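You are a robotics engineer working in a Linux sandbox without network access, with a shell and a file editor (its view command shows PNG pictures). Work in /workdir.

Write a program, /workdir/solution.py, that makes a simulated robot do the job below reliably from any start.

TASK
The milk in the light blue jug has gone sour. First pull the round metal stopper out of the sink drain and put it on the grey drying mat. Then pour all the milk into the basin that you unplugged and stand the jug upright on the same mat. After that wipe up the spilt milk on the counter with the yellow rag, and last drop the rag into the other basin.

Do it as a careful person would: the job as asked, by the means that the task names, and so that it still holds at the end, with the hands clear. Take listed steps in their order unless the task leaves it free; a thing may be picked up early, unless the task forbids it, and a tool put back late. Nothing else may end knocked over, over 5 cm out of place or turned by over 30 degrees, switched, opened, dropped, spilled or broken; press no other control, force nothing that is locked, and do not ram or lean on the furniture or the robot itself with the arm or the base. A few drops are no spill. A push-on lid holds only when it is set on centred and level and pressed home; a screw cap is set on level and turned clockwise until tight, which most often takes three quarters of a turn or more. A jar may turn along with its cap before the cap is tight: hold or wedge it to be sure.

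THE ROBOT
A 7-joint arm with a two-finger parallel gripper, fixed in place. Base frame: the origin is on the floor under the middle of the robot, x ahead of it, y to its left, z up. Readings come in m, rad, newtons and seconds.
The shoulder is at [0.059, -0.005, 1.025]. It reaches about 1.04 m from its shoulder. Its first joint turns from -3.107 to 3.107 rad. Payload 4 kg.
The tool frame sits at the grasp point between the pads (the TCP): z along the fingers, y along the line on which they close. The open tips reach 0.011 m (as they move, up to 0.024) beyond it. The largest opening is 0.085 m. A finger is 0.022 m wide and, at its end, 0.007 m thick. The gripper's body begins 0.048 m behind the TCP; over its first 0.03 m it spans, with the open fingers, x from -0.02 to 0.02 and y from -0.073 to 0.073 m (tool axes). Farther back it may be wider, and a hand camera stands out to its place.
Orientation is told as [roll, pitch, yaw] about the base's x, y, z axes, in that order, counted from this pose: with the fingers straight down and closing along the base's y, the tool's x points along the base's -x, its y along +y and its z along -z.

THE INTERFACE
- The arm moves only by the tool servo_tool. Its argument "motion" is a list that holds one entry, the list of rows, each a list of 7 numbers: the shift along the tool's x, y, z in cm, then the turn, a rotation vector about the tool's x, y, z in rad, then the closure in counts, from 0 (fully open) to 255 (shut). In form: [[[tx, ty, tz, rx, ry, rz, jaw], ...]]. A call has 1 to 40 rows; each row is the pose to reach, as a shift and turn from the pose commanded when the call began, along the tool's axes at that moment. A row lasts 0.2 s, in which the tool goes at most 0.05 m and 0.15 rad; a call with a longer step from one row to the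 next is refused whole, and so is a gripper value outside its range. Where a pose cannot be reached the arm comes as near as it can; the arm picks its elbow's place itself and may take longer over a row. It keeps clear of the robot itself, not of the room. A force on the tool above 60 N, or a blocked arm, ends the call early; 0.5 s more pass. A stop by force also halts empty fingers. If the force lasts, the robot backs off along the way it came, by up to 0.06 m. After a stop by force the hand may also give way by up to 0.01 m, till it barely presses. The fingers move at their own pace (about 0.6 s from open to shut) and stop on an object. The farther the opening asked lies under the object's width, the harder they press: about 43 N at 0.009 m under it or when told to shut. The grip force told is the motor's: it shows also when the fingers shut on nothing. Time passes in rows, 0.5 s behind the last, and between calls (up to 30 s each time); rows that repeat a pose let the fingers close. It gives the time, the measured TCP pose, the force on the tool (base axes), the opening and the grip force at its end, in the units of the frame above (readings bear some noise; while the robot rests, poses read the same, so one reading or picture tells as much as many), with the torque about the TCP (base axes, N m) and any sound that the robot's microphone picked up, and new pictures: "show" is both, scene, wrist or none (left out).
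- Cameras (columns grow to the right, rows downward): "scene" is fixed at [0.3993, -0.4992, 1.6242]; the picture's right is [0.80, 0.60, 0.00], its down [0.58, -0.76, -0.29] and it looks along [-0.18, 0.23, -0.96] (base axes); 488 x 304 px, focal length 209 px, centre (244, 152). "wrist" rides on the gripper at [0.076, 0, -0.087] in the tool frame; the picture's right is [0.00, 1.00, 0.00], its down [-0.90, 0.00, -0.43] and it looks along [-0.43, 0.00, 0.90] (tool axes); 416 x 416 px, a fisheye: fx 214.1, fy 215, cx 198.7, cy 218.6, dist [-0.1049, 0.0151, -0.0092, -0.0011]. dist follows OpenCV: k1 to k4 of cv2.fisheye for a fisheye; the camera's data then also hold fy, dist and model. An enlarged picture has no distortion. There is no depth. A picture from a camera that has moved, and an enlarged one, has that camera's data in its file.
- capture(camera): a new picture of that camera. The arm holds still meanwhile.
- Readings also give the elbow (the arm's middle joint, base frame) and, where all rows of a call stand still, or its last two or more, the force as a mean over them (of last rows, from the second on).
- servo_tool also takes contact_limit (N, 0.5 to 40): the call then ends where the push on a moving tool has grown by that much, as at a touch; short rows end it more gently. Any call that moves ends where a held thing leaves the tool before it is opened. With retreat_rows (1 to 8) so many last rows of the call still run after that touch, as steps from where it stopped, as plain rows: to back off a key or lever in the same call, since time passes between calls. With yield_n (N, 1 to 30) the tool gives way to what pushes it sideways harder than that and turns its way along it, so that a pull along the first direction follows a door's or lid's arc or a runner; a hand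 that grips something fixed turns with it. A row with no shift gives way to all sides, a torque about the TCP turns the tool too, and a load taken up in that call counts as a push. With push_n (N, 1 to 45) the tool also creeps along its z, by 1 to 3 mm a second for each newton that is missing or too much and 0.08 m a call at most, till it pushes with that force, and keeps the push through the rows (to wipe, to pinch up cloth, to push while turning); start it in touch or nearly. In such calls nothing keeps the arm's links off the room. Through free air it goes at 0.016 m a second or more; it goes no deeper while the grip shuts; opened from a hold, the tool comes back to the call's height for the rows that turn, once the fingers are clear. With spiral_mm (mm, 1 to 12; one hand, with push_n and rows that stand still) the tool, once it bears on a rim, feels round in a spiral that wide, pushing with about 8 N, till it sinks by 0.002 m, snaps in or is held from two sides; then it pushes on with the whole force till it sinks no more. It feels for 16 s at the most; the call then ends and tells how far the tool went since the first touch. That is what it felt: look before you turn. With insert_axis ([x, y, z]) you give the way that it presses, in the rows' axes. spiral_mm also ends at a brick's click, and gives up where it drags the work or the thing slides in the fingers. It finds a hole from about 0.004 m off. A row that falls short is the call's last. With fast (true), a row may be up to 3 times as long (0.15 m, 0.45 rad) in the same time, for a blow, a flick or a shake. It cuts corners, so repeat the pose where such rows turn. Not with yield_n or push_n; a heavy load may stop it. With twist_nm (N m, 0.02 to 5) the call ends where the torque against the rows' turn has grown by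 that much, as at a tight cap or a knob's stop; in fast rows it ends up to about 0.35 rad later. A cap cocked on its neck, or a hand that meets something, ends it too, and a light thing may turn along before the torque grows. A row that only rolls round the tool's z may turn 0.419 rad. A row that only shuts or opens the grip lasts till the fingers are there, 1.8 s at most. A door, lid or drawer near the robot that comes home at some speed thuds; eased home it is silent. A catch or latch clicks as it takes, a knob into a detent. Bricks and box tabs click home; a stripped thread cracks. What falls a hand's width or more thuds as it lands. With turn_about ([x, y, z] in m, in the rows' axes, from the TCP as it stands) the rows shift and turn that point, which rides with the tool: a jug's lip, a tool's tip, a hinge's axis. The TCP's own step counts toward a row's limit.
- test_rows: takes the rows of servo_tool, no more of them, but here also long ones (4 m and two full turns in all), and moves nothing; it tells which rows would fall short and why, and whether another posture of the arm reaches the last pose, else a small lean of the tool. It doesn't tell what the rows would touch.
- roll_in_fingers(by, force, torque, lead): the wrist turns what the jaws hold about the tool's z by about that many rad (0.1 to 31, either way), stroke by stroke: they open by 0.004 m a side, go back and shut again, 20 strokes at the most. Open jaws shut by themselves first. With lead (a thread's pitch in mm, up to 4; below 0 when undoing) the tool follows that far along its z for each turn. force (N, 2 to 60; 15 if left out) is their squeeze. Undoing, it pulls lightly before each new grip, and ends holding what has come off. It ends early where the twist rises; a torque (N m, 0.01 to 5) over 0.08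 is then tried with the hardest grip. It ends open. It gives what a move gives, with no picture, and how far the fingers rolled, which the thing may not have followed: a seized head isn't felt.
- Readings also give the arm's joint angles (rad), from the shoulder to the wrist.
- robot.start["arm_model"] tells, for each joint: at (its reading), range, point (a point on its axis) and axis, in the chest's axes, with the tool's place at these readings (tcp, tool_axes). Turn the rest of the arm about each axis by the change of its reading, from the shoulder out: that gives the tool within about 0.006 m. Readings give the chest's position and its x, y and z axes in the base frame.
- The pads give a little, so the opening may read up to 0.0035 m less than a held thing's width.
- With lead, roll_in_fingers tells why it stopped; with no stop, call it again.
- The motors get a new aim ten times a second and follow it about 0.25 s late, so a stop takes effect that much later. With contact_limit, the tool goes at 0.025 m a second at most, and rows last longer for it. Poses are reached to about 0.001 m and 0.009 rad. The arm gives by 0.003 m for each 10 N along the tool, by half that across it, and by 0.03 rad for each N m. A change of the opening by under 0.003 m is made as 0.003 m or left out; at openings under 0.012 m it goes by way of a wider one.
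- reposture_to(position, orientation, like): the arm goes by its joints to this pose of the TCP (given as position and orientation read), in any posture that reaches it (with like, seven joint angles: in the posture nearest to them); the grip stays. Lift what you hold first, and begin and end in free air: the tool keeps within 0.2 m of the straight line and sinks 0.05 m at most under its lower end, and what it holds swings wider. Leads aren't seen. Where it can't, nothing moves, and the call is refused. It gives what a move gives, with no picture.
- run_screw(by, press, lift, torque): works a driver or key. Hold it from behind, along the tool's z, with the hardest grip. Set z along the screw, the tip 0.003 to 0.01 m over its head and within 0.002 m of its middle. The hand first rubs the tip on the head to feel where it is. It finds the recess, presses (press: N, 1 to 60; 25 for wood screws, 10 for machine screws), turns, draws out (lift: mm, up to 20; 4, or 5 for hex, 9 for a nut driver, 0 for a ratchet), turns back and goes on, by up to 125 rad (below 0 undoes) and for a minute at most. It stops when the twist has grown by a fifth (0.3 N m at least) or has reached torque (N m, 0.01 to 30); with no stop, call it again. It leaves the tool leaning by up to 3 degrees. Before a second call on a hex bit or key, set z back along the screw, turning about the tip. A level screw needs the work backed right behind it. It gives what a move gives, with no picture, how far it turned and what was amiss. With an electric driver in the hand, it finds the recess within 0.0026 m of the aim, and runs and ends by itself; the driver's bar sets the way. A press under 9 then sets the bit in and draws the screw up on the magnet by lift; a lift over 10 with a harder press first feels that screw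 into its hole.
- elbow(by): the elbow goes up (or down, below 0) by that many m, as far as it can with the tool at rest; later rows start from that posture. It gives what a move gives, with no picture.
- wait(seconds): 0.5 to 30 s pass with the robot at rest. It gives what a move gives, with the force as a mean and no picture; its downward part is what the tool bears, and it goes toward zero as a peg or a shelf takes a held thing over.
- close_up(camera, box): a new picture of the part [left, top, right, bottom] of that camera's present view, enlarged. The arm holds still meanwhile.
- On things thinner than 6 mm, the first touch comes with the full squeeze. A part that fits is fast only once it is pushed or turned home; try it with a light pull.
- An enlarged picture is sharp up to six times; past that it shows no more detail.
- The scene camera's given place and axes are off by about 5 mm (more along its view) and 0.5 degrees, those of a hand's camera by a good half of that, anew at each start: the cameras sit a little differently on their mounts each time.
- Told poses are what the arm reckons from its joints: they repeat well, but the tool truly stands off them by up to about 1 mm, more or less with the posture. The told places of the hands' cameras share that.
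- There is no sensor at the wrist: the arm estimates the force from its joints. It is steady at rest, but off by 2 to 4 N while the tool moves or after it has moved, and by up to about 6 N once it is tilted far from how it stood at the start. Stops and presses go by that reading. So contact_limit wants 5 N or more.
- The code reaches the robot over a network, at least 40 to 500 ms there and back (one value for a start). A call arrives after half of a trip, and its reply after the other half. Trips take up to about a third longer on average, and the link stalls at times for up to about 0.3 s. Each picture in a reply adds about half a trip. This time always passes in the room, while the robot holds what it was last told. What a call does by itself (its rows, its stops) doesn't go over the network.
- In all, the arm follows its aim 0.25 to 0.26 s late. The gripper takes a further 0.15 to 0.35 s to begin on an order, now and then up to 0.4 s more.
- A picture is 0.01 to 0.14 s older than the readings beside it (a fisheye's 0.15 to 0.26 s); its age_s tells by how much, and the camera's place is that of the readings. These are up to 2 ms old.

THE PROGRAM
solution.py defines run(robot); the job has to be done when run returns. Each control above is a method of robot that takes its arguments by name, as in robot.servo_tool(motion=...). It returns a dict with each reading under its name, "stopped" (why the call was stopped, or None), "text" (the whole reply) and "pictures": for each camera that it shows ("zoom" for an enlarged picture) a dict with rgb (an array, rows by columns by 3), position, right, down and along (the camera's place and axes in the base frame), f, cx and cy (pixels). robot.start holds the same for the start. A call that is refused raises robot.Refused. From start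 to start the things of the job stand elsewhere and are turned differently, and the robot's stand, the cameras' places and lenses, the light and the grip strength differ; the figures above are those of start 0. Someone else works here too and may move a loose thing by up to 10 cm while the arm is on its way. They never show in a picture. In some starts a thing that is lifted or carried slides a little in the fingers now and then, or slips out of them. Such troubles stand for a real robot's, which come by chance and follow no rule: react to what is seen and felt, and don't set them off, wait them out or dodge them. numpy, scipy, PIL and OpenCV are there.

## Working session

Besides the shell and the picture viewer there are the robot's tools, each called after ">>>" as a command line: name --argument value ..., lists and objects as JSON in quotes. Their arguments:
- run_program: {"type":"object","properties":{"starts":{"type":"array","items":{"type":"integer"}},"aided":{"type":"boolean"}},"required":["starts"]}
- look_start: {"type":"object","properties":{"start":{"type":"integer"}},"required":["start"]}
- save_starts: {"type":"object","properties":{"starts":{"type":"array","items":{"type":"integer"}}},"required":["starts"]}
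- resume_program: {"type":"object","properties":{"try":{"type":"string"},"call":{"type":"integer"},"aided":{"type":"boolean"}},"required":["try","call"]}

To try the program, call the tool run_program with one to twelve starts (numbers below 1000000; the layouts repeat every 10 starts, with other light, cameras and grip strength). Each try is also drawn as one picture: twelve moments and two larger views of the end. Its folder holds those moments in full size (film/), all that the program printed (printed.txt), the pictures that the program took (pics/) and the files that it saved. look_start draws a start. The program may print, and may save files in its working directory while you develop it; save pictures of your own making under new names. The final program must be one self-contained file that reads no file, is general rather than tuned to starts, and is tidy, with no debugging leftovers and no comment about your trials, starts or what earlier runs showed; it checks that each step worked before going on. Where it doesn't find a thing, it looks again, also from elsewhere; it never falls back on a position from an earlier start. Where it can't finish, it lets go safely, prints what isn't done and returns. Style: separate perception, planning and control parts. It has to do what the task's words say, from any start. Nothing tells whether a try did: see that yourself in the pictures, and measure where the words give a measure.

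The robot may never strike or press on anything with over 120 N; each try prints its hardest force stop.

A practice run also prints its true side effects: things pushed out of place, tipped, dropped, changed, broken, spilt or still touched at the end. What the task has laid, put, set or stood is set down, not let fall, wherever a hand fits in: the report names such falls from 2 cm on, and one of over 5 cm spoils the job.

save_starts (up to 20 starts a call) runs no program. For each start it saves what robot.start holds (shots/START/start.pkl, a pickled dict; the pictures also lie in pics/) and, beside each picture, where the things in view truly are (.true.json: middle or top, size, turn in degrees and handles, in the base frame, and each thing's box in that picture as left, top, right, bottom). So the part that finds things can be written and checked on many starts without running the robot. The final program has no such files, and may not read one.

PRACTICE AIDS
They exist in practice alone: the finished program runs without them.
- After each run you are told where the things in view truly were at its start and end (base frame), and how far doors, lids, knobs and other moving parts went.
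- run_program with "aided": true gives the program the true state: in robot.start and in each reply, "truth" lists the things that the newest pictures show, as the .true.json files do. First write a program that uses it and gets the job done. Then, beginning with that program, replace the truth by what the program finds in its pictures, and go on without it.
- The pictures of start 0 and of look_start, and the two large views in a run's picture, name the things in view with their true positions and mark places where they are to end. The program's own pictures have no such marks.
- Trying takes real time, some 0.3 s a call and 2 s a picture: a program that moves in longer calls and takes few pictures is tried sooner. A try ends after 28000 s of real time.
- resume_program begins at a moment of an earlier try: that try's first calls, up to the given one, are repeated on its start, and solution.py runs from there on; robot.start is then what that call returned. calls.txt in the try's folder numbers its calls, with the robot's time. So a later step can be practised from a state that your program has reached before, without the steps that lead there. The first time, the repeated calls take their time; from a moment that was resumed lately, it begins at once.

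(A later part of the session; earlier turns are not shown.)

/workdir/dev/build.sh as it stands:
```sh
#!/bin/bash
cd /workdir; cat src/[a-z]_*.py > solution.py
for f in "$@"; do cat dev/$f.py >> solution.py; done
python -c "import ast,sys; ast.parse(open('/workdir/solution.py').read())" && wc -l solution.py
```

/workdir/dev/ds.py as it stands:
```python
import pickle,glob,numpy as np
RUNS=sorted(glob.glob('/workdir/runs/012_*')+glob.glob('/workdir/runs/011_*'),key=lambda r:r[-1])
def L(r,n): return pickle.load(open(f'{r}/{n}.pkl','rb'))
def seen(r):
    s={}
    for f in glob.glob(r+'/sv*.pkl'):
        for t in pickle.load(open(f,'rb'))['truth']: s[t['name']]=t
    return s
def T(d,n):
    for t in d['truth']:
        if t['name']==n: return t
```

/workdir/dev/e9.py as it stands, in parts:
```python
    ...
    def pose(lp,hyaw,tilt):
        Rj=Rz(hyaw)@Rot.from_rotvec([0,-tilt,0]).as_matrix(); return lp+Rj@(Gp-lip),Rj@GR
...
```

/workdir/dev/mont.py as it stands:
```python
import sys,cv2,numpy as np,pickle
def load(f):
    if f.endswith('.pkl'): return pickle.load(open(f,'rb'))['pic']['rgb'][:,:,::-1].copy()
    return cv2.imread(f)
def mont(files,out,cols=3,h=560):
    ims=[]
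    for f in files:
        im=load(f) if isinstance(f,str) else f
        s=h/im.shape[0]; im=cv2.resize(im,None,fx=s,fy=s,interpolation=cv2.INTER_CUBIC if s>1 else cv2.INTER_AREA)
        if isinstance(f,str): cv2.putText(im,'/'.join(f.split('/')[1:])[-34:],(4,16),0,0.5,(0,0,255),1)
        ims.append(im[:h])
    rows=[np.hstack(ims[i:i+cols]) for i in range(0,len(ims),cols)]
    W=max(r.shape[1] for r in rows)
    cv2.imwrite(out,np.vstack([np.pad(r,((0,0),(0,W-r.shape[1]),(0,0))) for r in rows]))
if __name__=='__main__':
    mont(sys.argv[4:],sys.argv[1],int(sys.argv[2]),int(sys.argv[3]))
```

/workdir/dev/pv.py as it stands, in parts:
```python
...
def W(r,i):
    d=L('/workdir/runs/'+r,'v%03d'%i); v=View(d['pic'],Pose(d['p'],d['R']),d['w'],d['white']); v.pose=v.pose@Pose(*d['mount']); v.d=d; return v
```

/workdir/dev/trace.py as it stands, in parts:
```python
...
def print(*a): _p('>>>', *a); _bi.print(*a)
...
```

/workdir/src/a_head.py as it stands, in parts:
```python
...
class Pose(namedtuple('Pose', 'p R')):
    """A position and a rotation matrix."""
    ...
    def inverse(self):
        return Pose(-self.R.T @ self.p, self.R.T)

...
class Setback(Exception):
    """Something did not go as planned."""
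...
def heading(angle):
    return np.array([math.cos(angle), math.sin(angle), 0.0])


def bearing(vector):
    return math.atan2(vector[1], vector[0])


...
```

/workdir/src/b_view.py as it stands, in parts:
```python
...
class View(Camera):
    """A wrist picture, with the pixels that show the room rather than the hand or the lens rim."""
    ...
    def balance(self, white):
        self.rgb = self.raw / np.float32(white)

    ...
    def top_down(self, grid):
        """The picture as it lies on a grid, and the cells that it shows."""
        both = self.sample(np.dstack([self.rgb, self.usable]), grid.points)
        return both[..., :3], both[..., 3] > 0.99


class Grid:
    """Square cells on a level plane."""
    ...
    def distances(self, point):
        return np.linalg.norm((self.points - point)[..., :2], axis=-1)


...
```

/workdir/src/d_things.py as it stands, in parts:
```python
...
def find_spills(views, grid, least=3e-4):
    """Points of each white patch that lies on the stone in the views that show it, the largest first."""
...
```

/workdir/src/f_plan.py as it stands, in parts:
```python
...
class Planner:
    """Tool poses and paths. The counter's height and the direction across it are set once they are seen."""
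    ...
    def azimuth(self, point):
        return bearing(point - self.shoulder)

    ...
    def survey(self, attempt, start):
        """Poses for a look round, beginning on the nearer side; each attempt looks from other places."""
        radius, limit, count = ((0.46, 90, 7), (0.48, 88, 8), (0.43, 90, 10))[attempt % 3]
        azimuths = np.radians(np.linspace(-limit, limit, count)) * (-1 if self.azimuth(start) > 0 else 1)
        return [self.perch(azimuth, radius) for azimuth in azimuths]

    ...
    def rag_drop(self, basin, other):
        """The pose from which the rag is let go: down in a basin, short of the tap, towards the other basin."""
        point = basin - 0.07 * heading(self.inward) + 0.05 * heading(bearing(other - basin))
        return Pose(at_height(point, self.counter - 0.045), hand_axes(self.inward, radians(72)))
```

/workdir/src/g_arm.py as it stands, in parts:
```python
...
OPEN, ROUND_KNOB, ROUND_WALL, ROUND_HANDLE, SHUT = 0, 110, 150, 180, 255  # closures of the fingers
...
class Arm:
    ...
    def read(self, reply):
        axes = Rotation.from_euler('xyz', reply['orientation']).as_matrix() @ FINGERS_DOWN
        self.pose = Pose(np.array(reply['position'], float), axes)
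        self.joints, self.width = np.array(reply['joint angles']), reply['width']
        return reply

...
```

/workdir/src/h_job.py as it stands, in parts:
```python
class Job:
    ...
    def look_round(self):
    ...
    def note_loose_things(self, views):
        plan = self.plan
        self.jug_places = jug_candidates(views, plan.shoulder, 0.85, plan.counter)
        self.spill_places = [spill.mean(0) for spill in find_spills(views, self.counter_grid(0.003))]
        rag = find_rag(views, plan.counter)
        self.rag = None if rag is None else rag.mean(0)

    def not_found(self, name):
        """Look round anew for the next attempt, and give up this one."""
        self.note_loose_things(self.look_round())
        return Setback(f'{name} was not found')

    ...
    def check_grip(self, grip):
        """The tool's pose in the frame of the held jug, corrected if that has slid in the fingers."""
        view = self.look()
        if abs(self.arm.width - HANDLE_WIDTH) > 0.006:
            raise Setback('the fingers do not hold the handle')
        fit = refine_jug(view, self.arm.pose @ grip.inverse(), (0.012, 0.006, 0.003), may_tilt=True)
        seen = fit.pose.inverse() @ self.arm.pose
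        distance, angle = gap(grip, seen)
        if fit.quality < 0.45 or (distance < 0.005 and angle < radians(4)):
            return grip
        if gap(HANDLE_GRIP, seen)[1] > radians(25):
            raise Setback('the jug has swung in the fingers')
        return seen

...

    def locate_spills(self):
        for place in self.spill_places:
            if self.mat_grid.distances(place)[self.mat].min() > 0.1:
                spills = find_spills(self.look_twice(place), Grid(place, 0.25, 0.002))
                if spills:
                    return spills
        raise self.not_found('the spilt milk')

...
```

```bash
cd /workdir && cat dev/lg.sh; for s in 30 31 32 33 34 35 36 37 38 39; do echo "== $s"; grep -E "mount|jugs|grip|  rag |find_rag" runs/016_start$s/log.txt | cut -c1-330; done; ls runs/016_start30
```

```text
#!/bin/bash
sed -E 's/ T \[[^]]*\] w/ w/; s/ t [0-9.]+ p/ p/; s/\["stopped.*//; s/\[.mean force.*//' "$1/log.txt" | grep -v '^STOP'
== 30
  find_rag (array([ 0.1806, -0.5675,  0.9164]), 141) true [0.176, -0.566, 0.915]
  jugs [array([0.4881, 0.1519, 0.9164]), array([ 0.5841, -0.5681,  0.9164]), array([ 0.5481, -0.5161,  0.9164])] spills [array([0.3395, 0.2506, 0.9164]), array([ 0.8161, -0.3514,  0.9164]), array([0.4827, 0.1324, 0.9164])] rag [ 0.1806 -0.5675  0.9164]
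  mount [0.0015 0.001  0.0035] [-0.0063 -0.0017  0.002 ] counter 0.9164 white [0.9807 1.     0.9422] drains [ 0.3805 -0.4941  0.7472] [ 0.1007 -0.7757  0.741 ] inward -44.8 spot [ 0.5321 -0.0881  0.9364]
  find_rag (array([ 0.1777, -0.5656,  0.9164]), 132) true [0.176, -0.566, 0.915]
    grip 255 {'rows': 8, 'push_n': 8} [0.1774, -0.5665, 0.9548] F [0.2, 1.0, 9.0] w 0.0084 g 28.8 
    grip 110  [0.0874, -0.6902, 0.8713] F [-0.4, 0.4, 0.5] w 0.0483 g 0.0 
  find_rag (array([ 0.0872, -0.6956,  0.7564]), 185) true [0.086, -0.711, 0.746]
  rag True [ 0.0872 -0.6956  0.7564]
== 31
  find_rag (array([ 0.5317, -0.0768,  0.9148]), 159) true [0.524, -0.076, 0.915]
  jugs [array([0.2278, 0.5522, 0.9148]), array([0.2958, 0.4922, 0.9148]), array([0.8398, 0.1402, 0.9148])] spills [array([0.1539, 0.5946, 0.9148]), array([-0.1455,  0.4243,  0.9148]), array([0.2133, 0.6513, 0.9148])] rag [ 0.5317 -0.0768  0.9148]
  mount [-0.0021 -0.0018  0.0082] [-0.0006  0.0039  0.0033] counter 0.9148 white [1.1042 1.     0.8316] drains [0.6212 0.1203 0.7403] [ 0.6202 -0.2738  0.7421] inward -0.1 spot [0.4798 0.4562 0.9348]
  find_rag (array([ 0.5245, -0.076 ,  0.9148]), 139) true [0.524, -0.076, 0.915]
    grip 255 {'rows': 8, 'push_n': 8} [0.5259, -0.0764, 0.9549] F [-2.2, -0.7, 7.7] w 0.0077 g 40.8 
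    grip 110  [0.5505, -0.2238, 0.8697] F [0.2, -0.3, 0.1] w 0.0483 g 0.0 
  find_rag (array([ 0.5608, -0.2273,  0.7548]), 123) true [0.571, -0.231, 0.75]
  rag True [ 0.5608 -0.2273  0.7548]
== 32
  find_rag (array([ 0.2502, -0.5712,  0.905 ]), 146) true [0.246, -0.566, 0.915]
  jugs [array([0.54 , 0.116, 0.915]), array([ 0.644, -0.564,  0.915]), array([ 0.632, -0.5  ,  0.915])] spills [array([0.4367, 0.2439, 0.915 ]), array([0.5401, 0.0968, 0.915 ])] rag [ 0.2502 -0.5712  0.905 ]
  mount [ 0.0044 -0.0013  0.0023] [ 0.0002 -0.0047 -0.0023] counter 0.9150 white [1.0628 1.     0.88  ] drains [ 0.454  -0.4942  0.7396] [ 0.1744 -0.7745  0.7396] inward -44.9 spot [ 0.64  -0.056  0.935]
  find_rag (array([ 0.2501, -0.5686,  0.915 ]), 134) true [0.246, -0.566, 0.915]
    grip 255 {'rows': 8, 'push_n': 8} [0.2498, -0.5692, 0.9562] F [-2.3, -1.4, 7.7] w 0.0084 g 35.6 
    grip 110  [0.1605, -0.6887, 0.8689] F [1.5, 1.9, 0.5] w 0.048 g 0.0 
  find_rag (array([ 0.1732, -0.6981,  0.745 ]), 197) true [0.165, -0.709, 0.746]
  rag True [ 0.1732 -0.6981  0.745 ]
== 33
  find_rag (array([ 0.6298, -0.1775,  0.9148]), 136) true [0.624, -0.176, 0.915]
  jugs [array([0.3003, 0.5521, 0.9148]), array([0.9003, 0.0641, 0.9148]), array([0.3563, 0.4961, 0.9148])] spills [array([0.1879, 0.5174, 0.9148]), array([0.3412, 0.5817, 0.9148]), array([0.2479, 0.6432, 0.9148]), array([0.2913, 0.527 , 0.9148])] rag [ 0.6298 -0.1775  0.9148]
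  mount [ 0.0022  0.0009 -0.0009] [-0.0007 -0.0038 -0.0018] counter 0.9148 white [0.9949 1.     0.908 ] drains [0.7126 0.0221 0.7473] [ 0.7171 -0.3756  0.7414] inward 0.7 spot [0.5403 0.4241 0.9348]
  find_rag (array([ 0.6261, -0.1767,  0.9148]), 139) true [0.624, -0.176, 0.915]
    grip 255 {'rows': 8, 'push_n': 8} [0.6268, -0.1764, 0.955] F [-0.4, -1.6, 7.6] w 0.0088 g 25.5 
    grip 110  [0.6461, -0.3257, 0.8692] F [-1.4, -1.9, 0.5] w 0.0484 g 0.0 
  find_rag (array([ 0.6692, -0.3326,  0.7448]), 165) true [0.673, -0.346, 0.742]
  rag True [ 0.6692 -0.3326  0.7448]
== 34
  find_rag (array([ 0.2492, -0.4959,  0.9157]), 140) true [0.246, -0.495, 0.915]
  jugs [array([0.5318, 0.196 , 0.9157]), array([ 0.6438, -0.508 ,  0.9157]), array([ 0.6118, -0.456 ,  0.9157])] spills [array([0.4261, 0.3082, 0.9157])] rag [ 0.2492 -0.4959  0.9157]
  mount [-0.0007  0.0007 -0.004 ] [ 0.003  -0.0009 -0.002 ] counter 0.9157 white [1.0481 1.     0.8983] drains [ 0.4529 -0.4216  0.7412] [ 0.1735 -0.704   0.739 ] inward -44.7 spot [ 0.6278 -0.124   0.9357]
  find_rag (array([ 0.2494, -0.4953,  0.9157]), 133) true [0.246, -0.495, 0.915]
    grip 255 {'rows': 8, 'push_n': 8} [0.2498, -0.4973, 0.955] F [0.2, -0.8, 7.9] w 0.0097 g 19.7 
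    grip 110  [0.1595, -0.6179, 0.8699] F [-0.9, -2.2, 0.8] w 0.048 g 0.1 
  find_rag (array([ 0.1541, -0.6259,  0.7557]), 151) true [0.156, -0.642, 0.748]
  rag True [ 0.1541 -0.6259  0.7557]
== 35
  find_rag (array([0.5418, 0.025 , 0.9045]), 136) true [0.524, 0.024, 0.915]
  jugs [array([0.236 , 0.684 , 0.9145]), array([0.808 , 0.32  , 0.9145]), array([0.752 , 0.296 , 0.9145])] spills [array([0.0874, 0.718 , 0.9145]), array([-0.1729,  0.5084,  0.9145]), array([ 0.1637, -0.7164,  0.9145])] rag [0.5418 0.025  0.9045]
  mount [ 0.0036  0.0033 -0.0032] [0.0005 0.0018 0.0047] counter 0.9145 white [1.0673 1.     0.8708] drains [0.6173 0.2215 0.7471] [ 0.6211 -0.1751  0.7394] inward 0.5 spot [0.54   0.552  0.9345]
  find_rag (array([0.5253, 0.025 , 0.9145]), 127) true [0.524, 0.024, 0.915]
    grip 255 {'rows': 8, 'push_n': 8} [0.5259, 0.0246, 0.9553] F [0.0, -0.9, 9.0] w 0.008 g 36.7 
    grip 110  [0.5504, -0.1251, 0.8686] F [-1.3, -0.3, 0.9] w 0.0481 g 0.1 
  find_rag (array([ 0.5512, -0.1338,  0.7545]), 131) true [0.559, -0.137, 0.758]
  rag True [ 0.5512 -0.1338  0.7545]
== 36
  find_rag (array([ 0.1782, -0.4934,  0.9157]), 133) true [0.176, -0.495, 0.915]
  jugs [array([0.3959, 0.1842, 0.9157]), array([ 0.6599, -0.5838,  0.9157]), array([ 0.6639, -0.5038,  0.9157])] spills [array([0.3576, 0.3071, 0.9157])] rag [ 0.1782 -0.4934  0.9157]
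  mount [ 0.0004  0.0017 -0.0027] [-0.0032 -0.0018  0.001 ] counter 0.9157 white [0.9935 1.     0.9078] drains [ 0.3827 -0.4222  0.7418] [ 0.1028 -0.7025  0.7396] inward -45.0 spot [ 0.5319 -0.0958  0.9357]
  find_rag (array([ 0.1763, -0.4936,  0.9157]), 132) true [0.176, -0.495, 0.915]
    grip 255 {'rows': 8, 'push_n': 8} [0.1766, -0.4953, 0.9548] F [0.9, 0.5, 8.2] w 0.008 g 26.1 
    grip 110  [0.0887, -0.6165, 0.8697] F [-0.9, -1.6, 0.0] w 0.048 g 0.0 
  find_rag (array([ 0.0981, -0.6269,  0.7557]), 129) true [0.098, -0.633, 0.752]
  rag True [ 0.0981 -0.6269  0.7557]
== 37
  find_rag (array([ 0.5287, -0.2744,  0.9148]), 135) true [0.524, -0.276, 0.915]
  jugs [array([0.2241, 0.484 , 0.9148]), array([0.8161, 0.024 , 0.9148]), array([0.2881, 0.44  , 0.9148])] spills [array([0.8284, 0.3637, 0.9148]), array([0.091 , 0.4381, 0.9148]), array([0.2409, 0.4844, 0.9148]), array([0.2008, 0.4454, 0.9148])] rag [ 0.5287 -0.2744  0.9148]
  mount [0.005  0.0012 0.0018] [ 0.0011 -0.0029  0.0046] counter 0.9148 white [1.0474 1.     0.8947] drains [ 0.6151 -0.0801  0.7505] [ 0.6164 -0.474   0.7469] inward 0.2 spot [0.4401 0.34   0.9348]
  find_rag (array([ 0.5263, -0.275 ,  0.9148]), 138) true [0.524, -0.276, 0.915]
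    grip 255 {'rows': 8, 'push_n': 8} [0.5275, -0.2763, 0.9551] F [-1.1, -0.6, 8.4] w 0.0083 g 29.8 
    grip 110  [0.5459, -0.4231, 0.8696] F [-0.3, -0.8, 0.3] w 0.0481 g 0.0 
  find_rag (array([ 0.5525, -0.4335,  0.7448]), 186) true [0.557, -0.44, 0.751]
  rag True [ 0.5525 -0.4335  0.7448]
== 38
  find_rag (array([ 0.5281, -0.0746,  0.9146]), 137) true [0.524, -0.076, 0.915]
  jugs [array([0.28  , 0.6041, 0.9146]), array([0.32  , 0.5321, 0.9146]), array([0.756 , 0.2201, 0.9146])] spills [array([0.0832, 0.6212, 0.9146]), array([0.2432, 0.6196, 0.9146]), array([0.2296, 0.7238, 0.9146])] rag [ 0.5281 -0.0746  0.9146]
  mount [ 0.0015 -0.001   0.0017] [ 0.0022 -0.0028  0.0033] counter 0.9146 white [1.0378 1.     0.8937] drains [0.6177 0.1203 0.7374] [ 0.6113 -0.2764  0.7512] inward -0.9 spot [0.444  0.5001 0.9346]
  find_rag (array([ 0.5217, -0.0746,  0.9146]), 135) true [0.524, -0.076, 0.915]
    grip 255 {'rows': 8, 'push_n': 8} [0.5229, -0.0754, 0.9557] F [-0.8, -0.5, 7.6] w 0.0085 g 20.5 
    grip 110  [0.5425, -0.2258, 0.8698] F [0.5, -0.9, 0.0] w 0.0479 g 0.1 
  find_rag (array([ 0.5676, -0.2415,  0.7546]), 135) true [0.575, -0.246, 0.751]
  rag True [ 0.5676 -0.2415  0.7546]
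== 39
  find_rag (array([ 0.4789, -0.3277,  0.9147]), 123) true [0.474, -0.326, 0.915]
  jugs [array([0.2158, 0.4079, 0.9147]), array([0.8158, 0.0119, 0.9147]), array([ 0.8838, -0.0641,  0.9147])] spills [array([0.7804, 0.2901, 0.9147]), array([0.1906, 0.393 , 0.9147])] rag [ 0.4789 -0.3277  0.9147]
  mount [ 0.0013 -0.0021  0.004 ] [ 0.0052  0.0003 -0.004 ] counter 0.9147 white [1.0813 1.     0.8679] drains [ 0.5706 -0.1314  0.74  ] [ 0.5702 -0.5268  0.7399] inward -0.1 spot [0.4438 0.2759 0.9347]
  find_rag (array([ 0.4771, -0.3262,  0.9247]), 120) true [0.474, -0.326, 0.915]
    grip 255 {'rows': 8, 'push_n': 8} [0.4774, -0.3269, 0.9559] F [0.2, -0.9, 6.9] w 0.0112 g 22.7 
    grip 110  [0.4999, -0.4765, 0.8695] F [-0.3, 0.5, 0.7] w 0.0489 g 0.1 
  find_rag (array([ 0.5136, -0.4881,  0.7547]), 125) true [0.524, -0.499, 0.744]
  rag True [ 0.5136 -0.4881  0.7547]
calls.txt
film
film.png
log.txt
pics
printed.txt
solution.py
v001.pkl
v002.pkl
v003.pkl
v004.pkl
v005.pkl
v006.pkl
v007.pkl
v008.pkl
v009.pkl
v010.pkl
v011.pkl
v012.pkl
v013.pkl
v014.pkl
v015.pkl
```

```bash
cd /workdir/dev && cat pv.py && cat > t13.py <<'EOF'
from pv import *
import sys
ims=[]
for run in sys.argv[1:]:
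    views=[W(run,i) for i in range(1,8)]
    last=W(run,11)
    mount=Pose(*last.d['mount'])
    for v in views:
        v.pose=v.pose@mount; v.balance(last.d['white'])
    grid=Grid(np.array([0.059,-0.005,0.915]),0.95,0.003)
    acc=np.zeros((*grid.points.shape[:2],3)); n=np.zeros(grid.points.shape[:2])
    for v in views:
        rgb,seen=v.top_down(grid)
        s=grid.points-v.pose.p
        seen&=np.hypot(s[...,0],s[...,1])<-1.4*s[...,2]
        acc+=rgb*seen[...,None]; n+=seen
    im=(acc/np.maximum(n,1)[...,None]).clip(0,255).astype(np.uint8)[...,::-1].copy()
    im[n==1]=(im[n==1]*0.6+np.array([60,0,0])).astype(np.uint8)
    for sp in find_spills(views,grid):
        ij=np.round((sp[:,:2]-grid.points[0,0,:2])/grid.cell).astype(int)
        m=np.zeros(im.shape[:2],np.uint8); m[ij[:,0],ij[:,1]]=1
        cs,_=cv2.findContours(m,cv2.RETR_EXTERNAL,cv2.CHAIN_APPROX_NONE); cv2.drawContours(im,cs,-1,(0,0,255),1)
        print(run,sp.mean(0).round(3),len(sp)*grid.cell**2*1e4)
    ims.append(im[::-1,::-1][:420].copy())
mont(ims,'v/a.png',2,420)
EOF
python t13.py 016_start39 016_start37 016_start31 016_start30
```

```text
import sys,importlib,types,glob,time,pickle
sys.path.insert(0,'/workdir/dev')
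from ds import *
from mont import mont
src=''.join(open(f).read() for f in sorted(glob.glob('/workdir/src/[a-z]_*.py')))
exec(compile(src,'sol','exec'),globals())
np.set_printoptions(precision=3,suppress=True,linewidth=200)
def V(r,n,w=0.085,white=(1,1,1)):
    d=L(r,n); return View(d['pic'],Pose(d['p'],d['R']),w,white)
def SV(r): return [V(r,f'sv{a}') for a in (-60,-20,20,60,90)]
def bgr(x): return np.clip(x,0,255).astype(np.uint8)[:,:,::-1].copy()
def outline(im,mask,c=(0,0,255)):
    cs,_=cv2.findContours(mask.astype(np.uint8),cv2.RETR_LIST,cv2.CHAIN_APPROX_NONE); cv2.drawContours(im,cs,-1,c,1); return im
def jt(d):
    J=T(d,'milk jug')
    if J is None: return None
    y=radians(J['yaw']); p=np.array(J['centre'])-0.011*heading(y); p[2]=J['foot_top_z'][0]; return upright(p,y)
def white_of(r):
    s=seen(r); st=np.array(s['sink stopper']['centre']); v=V(r,'st0'); a=np.linspace(0,6.28,60)
    c=np.median(v.sample(v.raw,(st+0.08*np.c_[np.cos(a),np.sin(a),0*a])[None])[0],0); return c/c[1]
def draw_jug(v,pose,im=None):
    im=bgr(v.rgb*1.3) if im is None else im
    for u in jug_outline(v,pose)[0][::2]: im[int(round(u[1])),int(round(u[0]))]=(0,0,255)
    return im
def W(r,i):
    d=L('/workdir/runs/'+r,'v%03d'%i); v=View(d['pic'],Pose(d['p'],d['R']),d['w'],d['white']); v.pose=v.pose@Pose(*d['mount']); v.d=d; return v
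016_start39 [0.78  0.29  0.915] 33.03
016_start39 [0.192 0.394 0.915] 4.23
016_start37 [0.829 0.364 0.915] 37.71
016_start37 [0.091 0.438 0.915] 35.28
016_start37 [0.241 0.485 0.915] 14.58
016_start37 [0.2   0.446 0.915] 3.6
016_start31 [0.154 0.594 0.915] 140.94
016_start31 [-0.153  0.425  0.915] 18.18
016_start31 [0.213 0.652 0.915] 4.41
016_start30 [0.339 0.25  0.915] 37.71
016_start30 [ 0.817 -0.352  0.915] 15.93
016_start30 [0.483 0.132 0.915] 11.52
```

View /workdir/dev/v/a.png

```text
The path /workdir/dev/v/a.png does not exist. Please provide a valid path.
```

```bash
cd /workdir/dev && cat mont.py; ls /workdir/v | head
```

```text
import sys,cv2,numpy as np,pickle
def load(f):
    if f.endswith('.pkl'): return pickle.load(open(f,'rb'))['pic']['rgb'][:,:,::-1].copy()
    return cv2.imread(f)
def mont(files,out,cols=3,h=560):
    ims=[]
    for f in files:
        im=load(f) if isinstance(f,str) else f
        s=h/im.shape[0]; im=cv2.resize(im,None,fx=s,fy=s,interpolation=cv2.INTER_CUBIC if s>1 else cv2.INTER_AREA)
        if isinstance(f,str): cv2.putText(im,'/'.join(f.split('/')[1:])[-34:],(4,16),0,0.5,(0,0,255),1)
        ims.append(im[:h])
    rows=[np.hstack(ims[i:i+cols]) for i in range(0,len(ims),cols)]
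    W=max(r.shape[1] for r in rows)
    cv2.imwrite(out,np.vstack([np.pad(r,((0,0),(0,W-r.shape[1]),(0,0))) for r in rows]))
if __name__=='__main__':
    mont(sys.argv[4:],sys.argv[1],int(sys.argv[2]),int(sys.argv[3]))
a.png
b.png
scenes0.png
scenes1.png
scenes2.png
```

View /workdir/v/a.png

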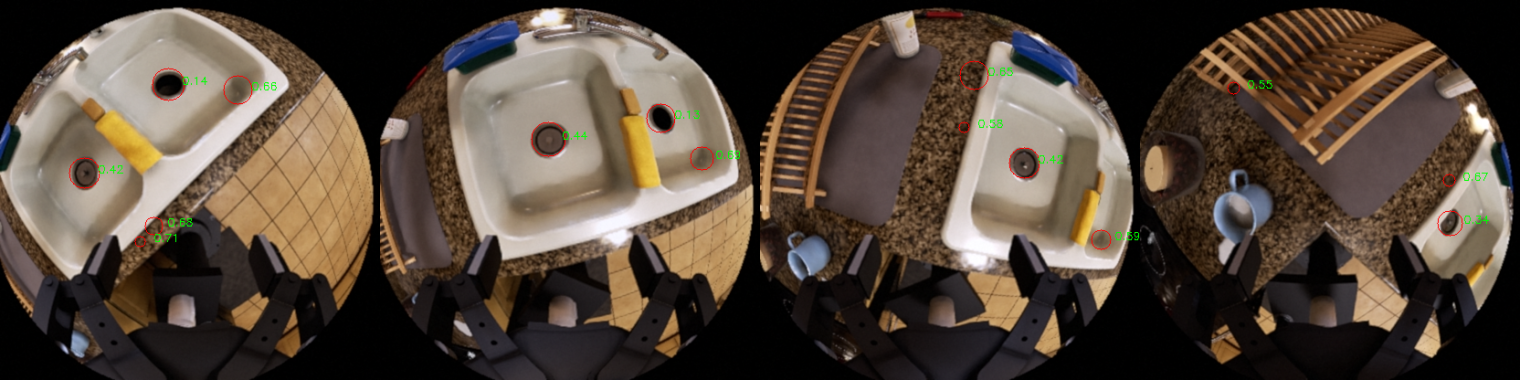

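```bash
cd /workdir/dev && sed -i "s#'v/a.png'#'/workdir/v/a.png'#" t13.py && python t13.py 016_start39 016_start37 016_start31 016_start30 >/dev/null
```

```text
(no output)
```

View /workdir/v/a.png

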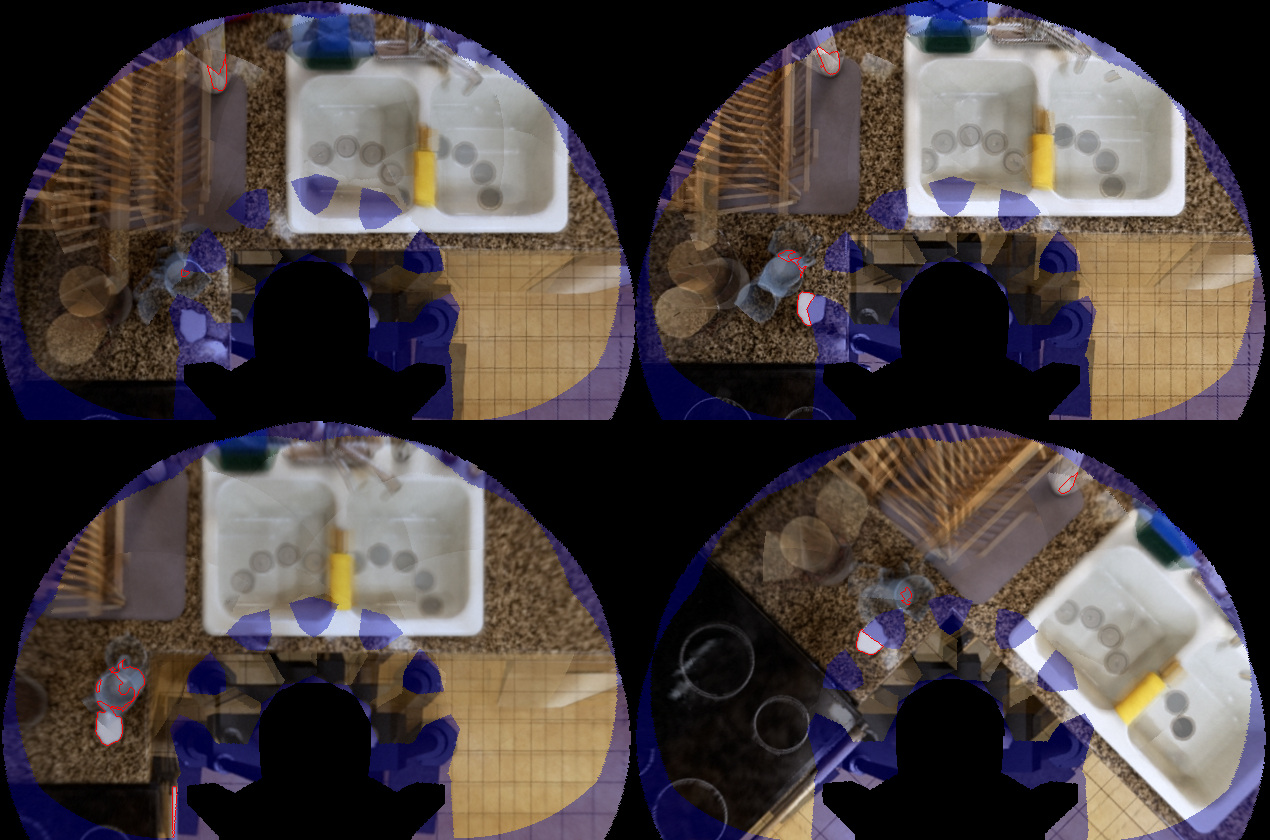

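```bash
cd /workdir/dev && cat k2.py | head -30; cat > t14.py <<'EOF'
from pv import *
st=pickle.load(open('/workdir/shots/0/start.pkl','rb'))
plan=Planner(st); plan.counter=0.915
v0=W('016_start39',1); rel=Pose(v0.d['p'],v0.d['R']).inverse()@v0.pose
def fake(pose,w):
    c=pose@rel; pic=dict(v0.d['pic']); pic.update(position=c.p,right=c.R[:,0],down=c.R[:,1],along=c.R[:,2]); return View(pic,pose,w)
grid=Grid(np.array([0.059,-0.005,0.915]),0.95,0.005)
ims=[]
for att in (0,2):
  for w in (0.085,0.025,0.003):
    n=np.zeros(grid.points.shape[:2])
    for p in plan.survey(att,np.array([.3,-.2,1.2])):
        v=fake(p,w); rgb,seen=v.top_down(grid); s=grid.points-v.pose.p
        n+=seen&(np.hypot(s[...,0],s[...,1])<-1.4*s[...,2])
    im=cv2.applyColorMap(np.uint8(np.clip(n,0,4)*63),cv2.COLORMAP_VIRIDIS)
    im[grid.distances(np.array([0.046,0.37,0]))<0.045]//=2
    ims.append(im[::-1,::-1][:260].copy())
mont(ims,'/workdir/v/a.png',3,300)
EOF
python t14.py
```

```text
from pv import *
st0=pickle.load(open('/workdir/shots/0/start.pkl','rb'))
P=Planner(st0); P.counter=0.915; K=P.kinematics
print(P.shoulder, K.solve([P.perch(a) for a in (-1.5,0,1.5)]))
for r in RUNS:
    s=seen(r); st=np.array(s['sink stopper']['centre']); ky=radians(s['washing-up sink']['yaw']); P.inward=ky; room=upright(at_height(st,0),ky)
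    j=jt(dict(truth=list(s.values()))); corner=np.array(s['drying mat']['centre'])+room.R@[-0.235,-0.225,0]; spot=at_height(corner+room.R@[0.075,0.075,0],0.935); js=at_height(corner+room.R@[0.22,0.075,0],0.919)
    t=time.time(); out=[]
    for yaw in np.radians(np.arange(0,360,30)):
        jj=upright(j.p,yaw); n=0
        try:
            while not P.handle_is_handy(jj) and n<5:
                S=P.jug_turn(jj); jj=upright(j.p,jj.yaw+wrap(bearing(S[-1].p-j.p)-bearing(S[1].p-j.p))); n+=1
        except Setback: n=-1
        out.append(n)
    m=lambda path:round(float(K.margins([path])[0]),2)
    way=subdivide(jj@HANDLE_GRIP,[x@HANDLE_GRIP for x in P.jug_to_basin(jj,st,spot)],0.05,0.15)
    pour=[P.pouring(st,t)@HANDLE_GRIP for t in range(0,116,5)]
    jm=P.jug_on_mat(js,HANDLE_GRIP); tom=subdivide(pour[0],[(jm@HANDLE_GRIP).shifted(0.055*UP)],0.05,0.15)
    rag=room.apply([[x,y,0.915] for x in (-0.16,-0.03) for y in (-0.22,-0.17)]); sp=room.apply([[x,y,0.915] for x in (-0.57,-0.48) for y in (0.45,0.55)])
    print(r[-2:],out,'%.1fs'%(time.time()-t),'knob',m([P.knob_grasp(st).shifted(0.09*UP),P.knob_grasp(st)]),m([P.knob_grasp(spot,True)]),'carry',m(way),'pour',m(pour),'tomat',m(tom),round(np.degrees(wrap(jm.yaw-ky))),
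      'looks',[m([x]) for x in (P.looking(st,0.34),P.looking(spot,0.28),P.looking(j.p+0.1*UP,0.21),P.looking(js+0.1*UP,0.21),P.looking(sp.mean(0),0.28),P.looking_past(sp.mean(0)),P.looking(rag.mean(0),0.28),*P.slanting_looks(j.p))],
      'rag',m([P.rag_grasp(rag)]),'wipe',m(P.wiping(sp,0)),m([P.wiping(sp,0)[0].shifted(0.17*UP)]),'drop',m([P.rag_drop(room.apply([0,-0.395,0.74]),st).shifted(0.22*UP)]))
```

View /workdir/v/a.png

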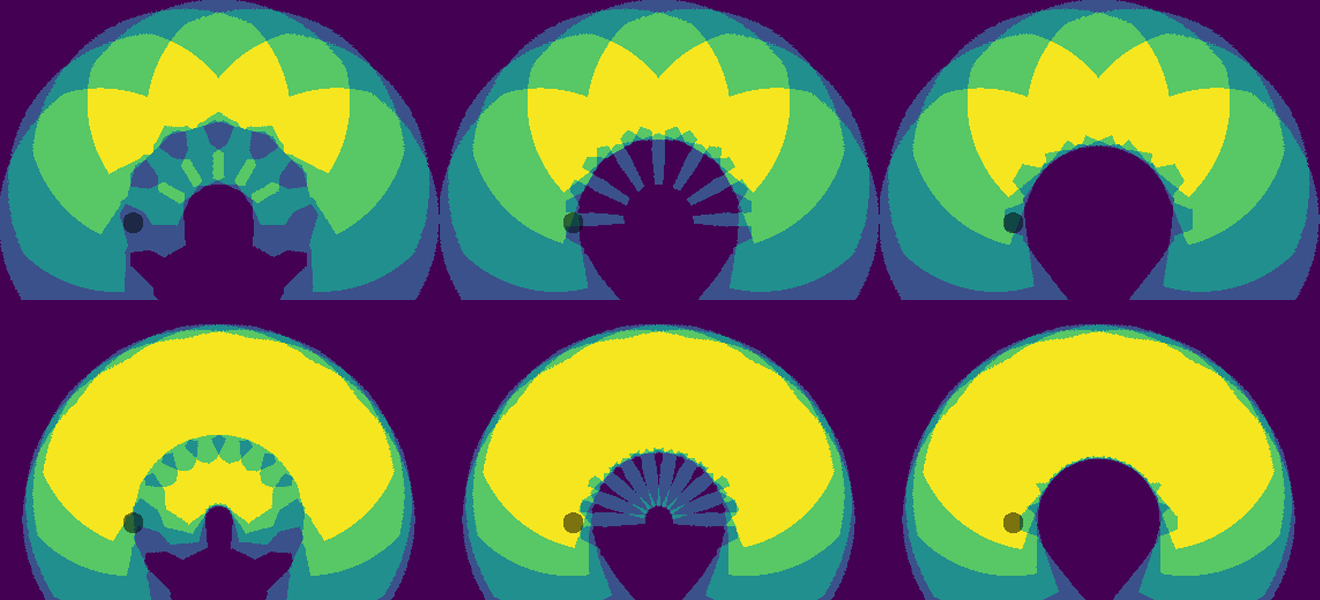

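```bash
cd /workdir && python - <<'EOF'
import re
def sub(f,a,b):
    s=open(f).read(); assert s.count(a)==1,(f,a,s.count(a)); open(f,'w').write(s.replace(a,b))
sub('src/f_plan.py','''        radius, limit, count = ((0.46, 90, 7), (0.48, 88, 8), (0.43, 90, 10))[attempt % 3]
        azimuths = np.radians(np.linspace(-limit, limit, count)) * (-1 if self.azimuth(start) > 0 else 1)
''','''        radius, count = ((0.46, 7), (0.43, 10), (0.44, 9))[attempt % 3]
        azimuths = np.radians(np.linspace(-90, 90, count)) * (-1 if self.azimuth(start) > 0 else 1)
''')
sub('src/f_plan.py',"basin - 0.07 * heading(self.inward) + 0.05 * heading(bearing(other - basin))","basin - 0.1 * heading(self.inward) + 0.08 * heading(bearing(other - basin))")
sub('src/h_job.py',"distance < 0.005 and angle < radians(4)","distance < 0.008 and angle < radians(6)")
sub('src/h_job.py','''    def not_found(self, name):
        """Look round anew for the next attempt, and give up this one."""
        self.note_loose_things(self.look_round())
        return''','''    def search(self):
        """Look round anew for the loose things, with the fingers close together so that they hide less."""
        if not self.arm.holding:
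            self.arm.jaw = ROUND_HANDLE
        self.note_loose_things(self.look_round())

    def not_found(self, name):
        """Search for the sake of the next attempt, and give up this one."""
        self.search()
        return''')
sub('src/h_job.py','''    def locate_spills(self):
        for place''','''    def locate_spills(self):
        self.search()
        for place''')
sub('src/h_job.py',"raise self.not_found('the spilt milk')","raise Setback('the spilt milk was not found')")
EOF
dev/build.sh trace
```

```text
1477 solution.py
```

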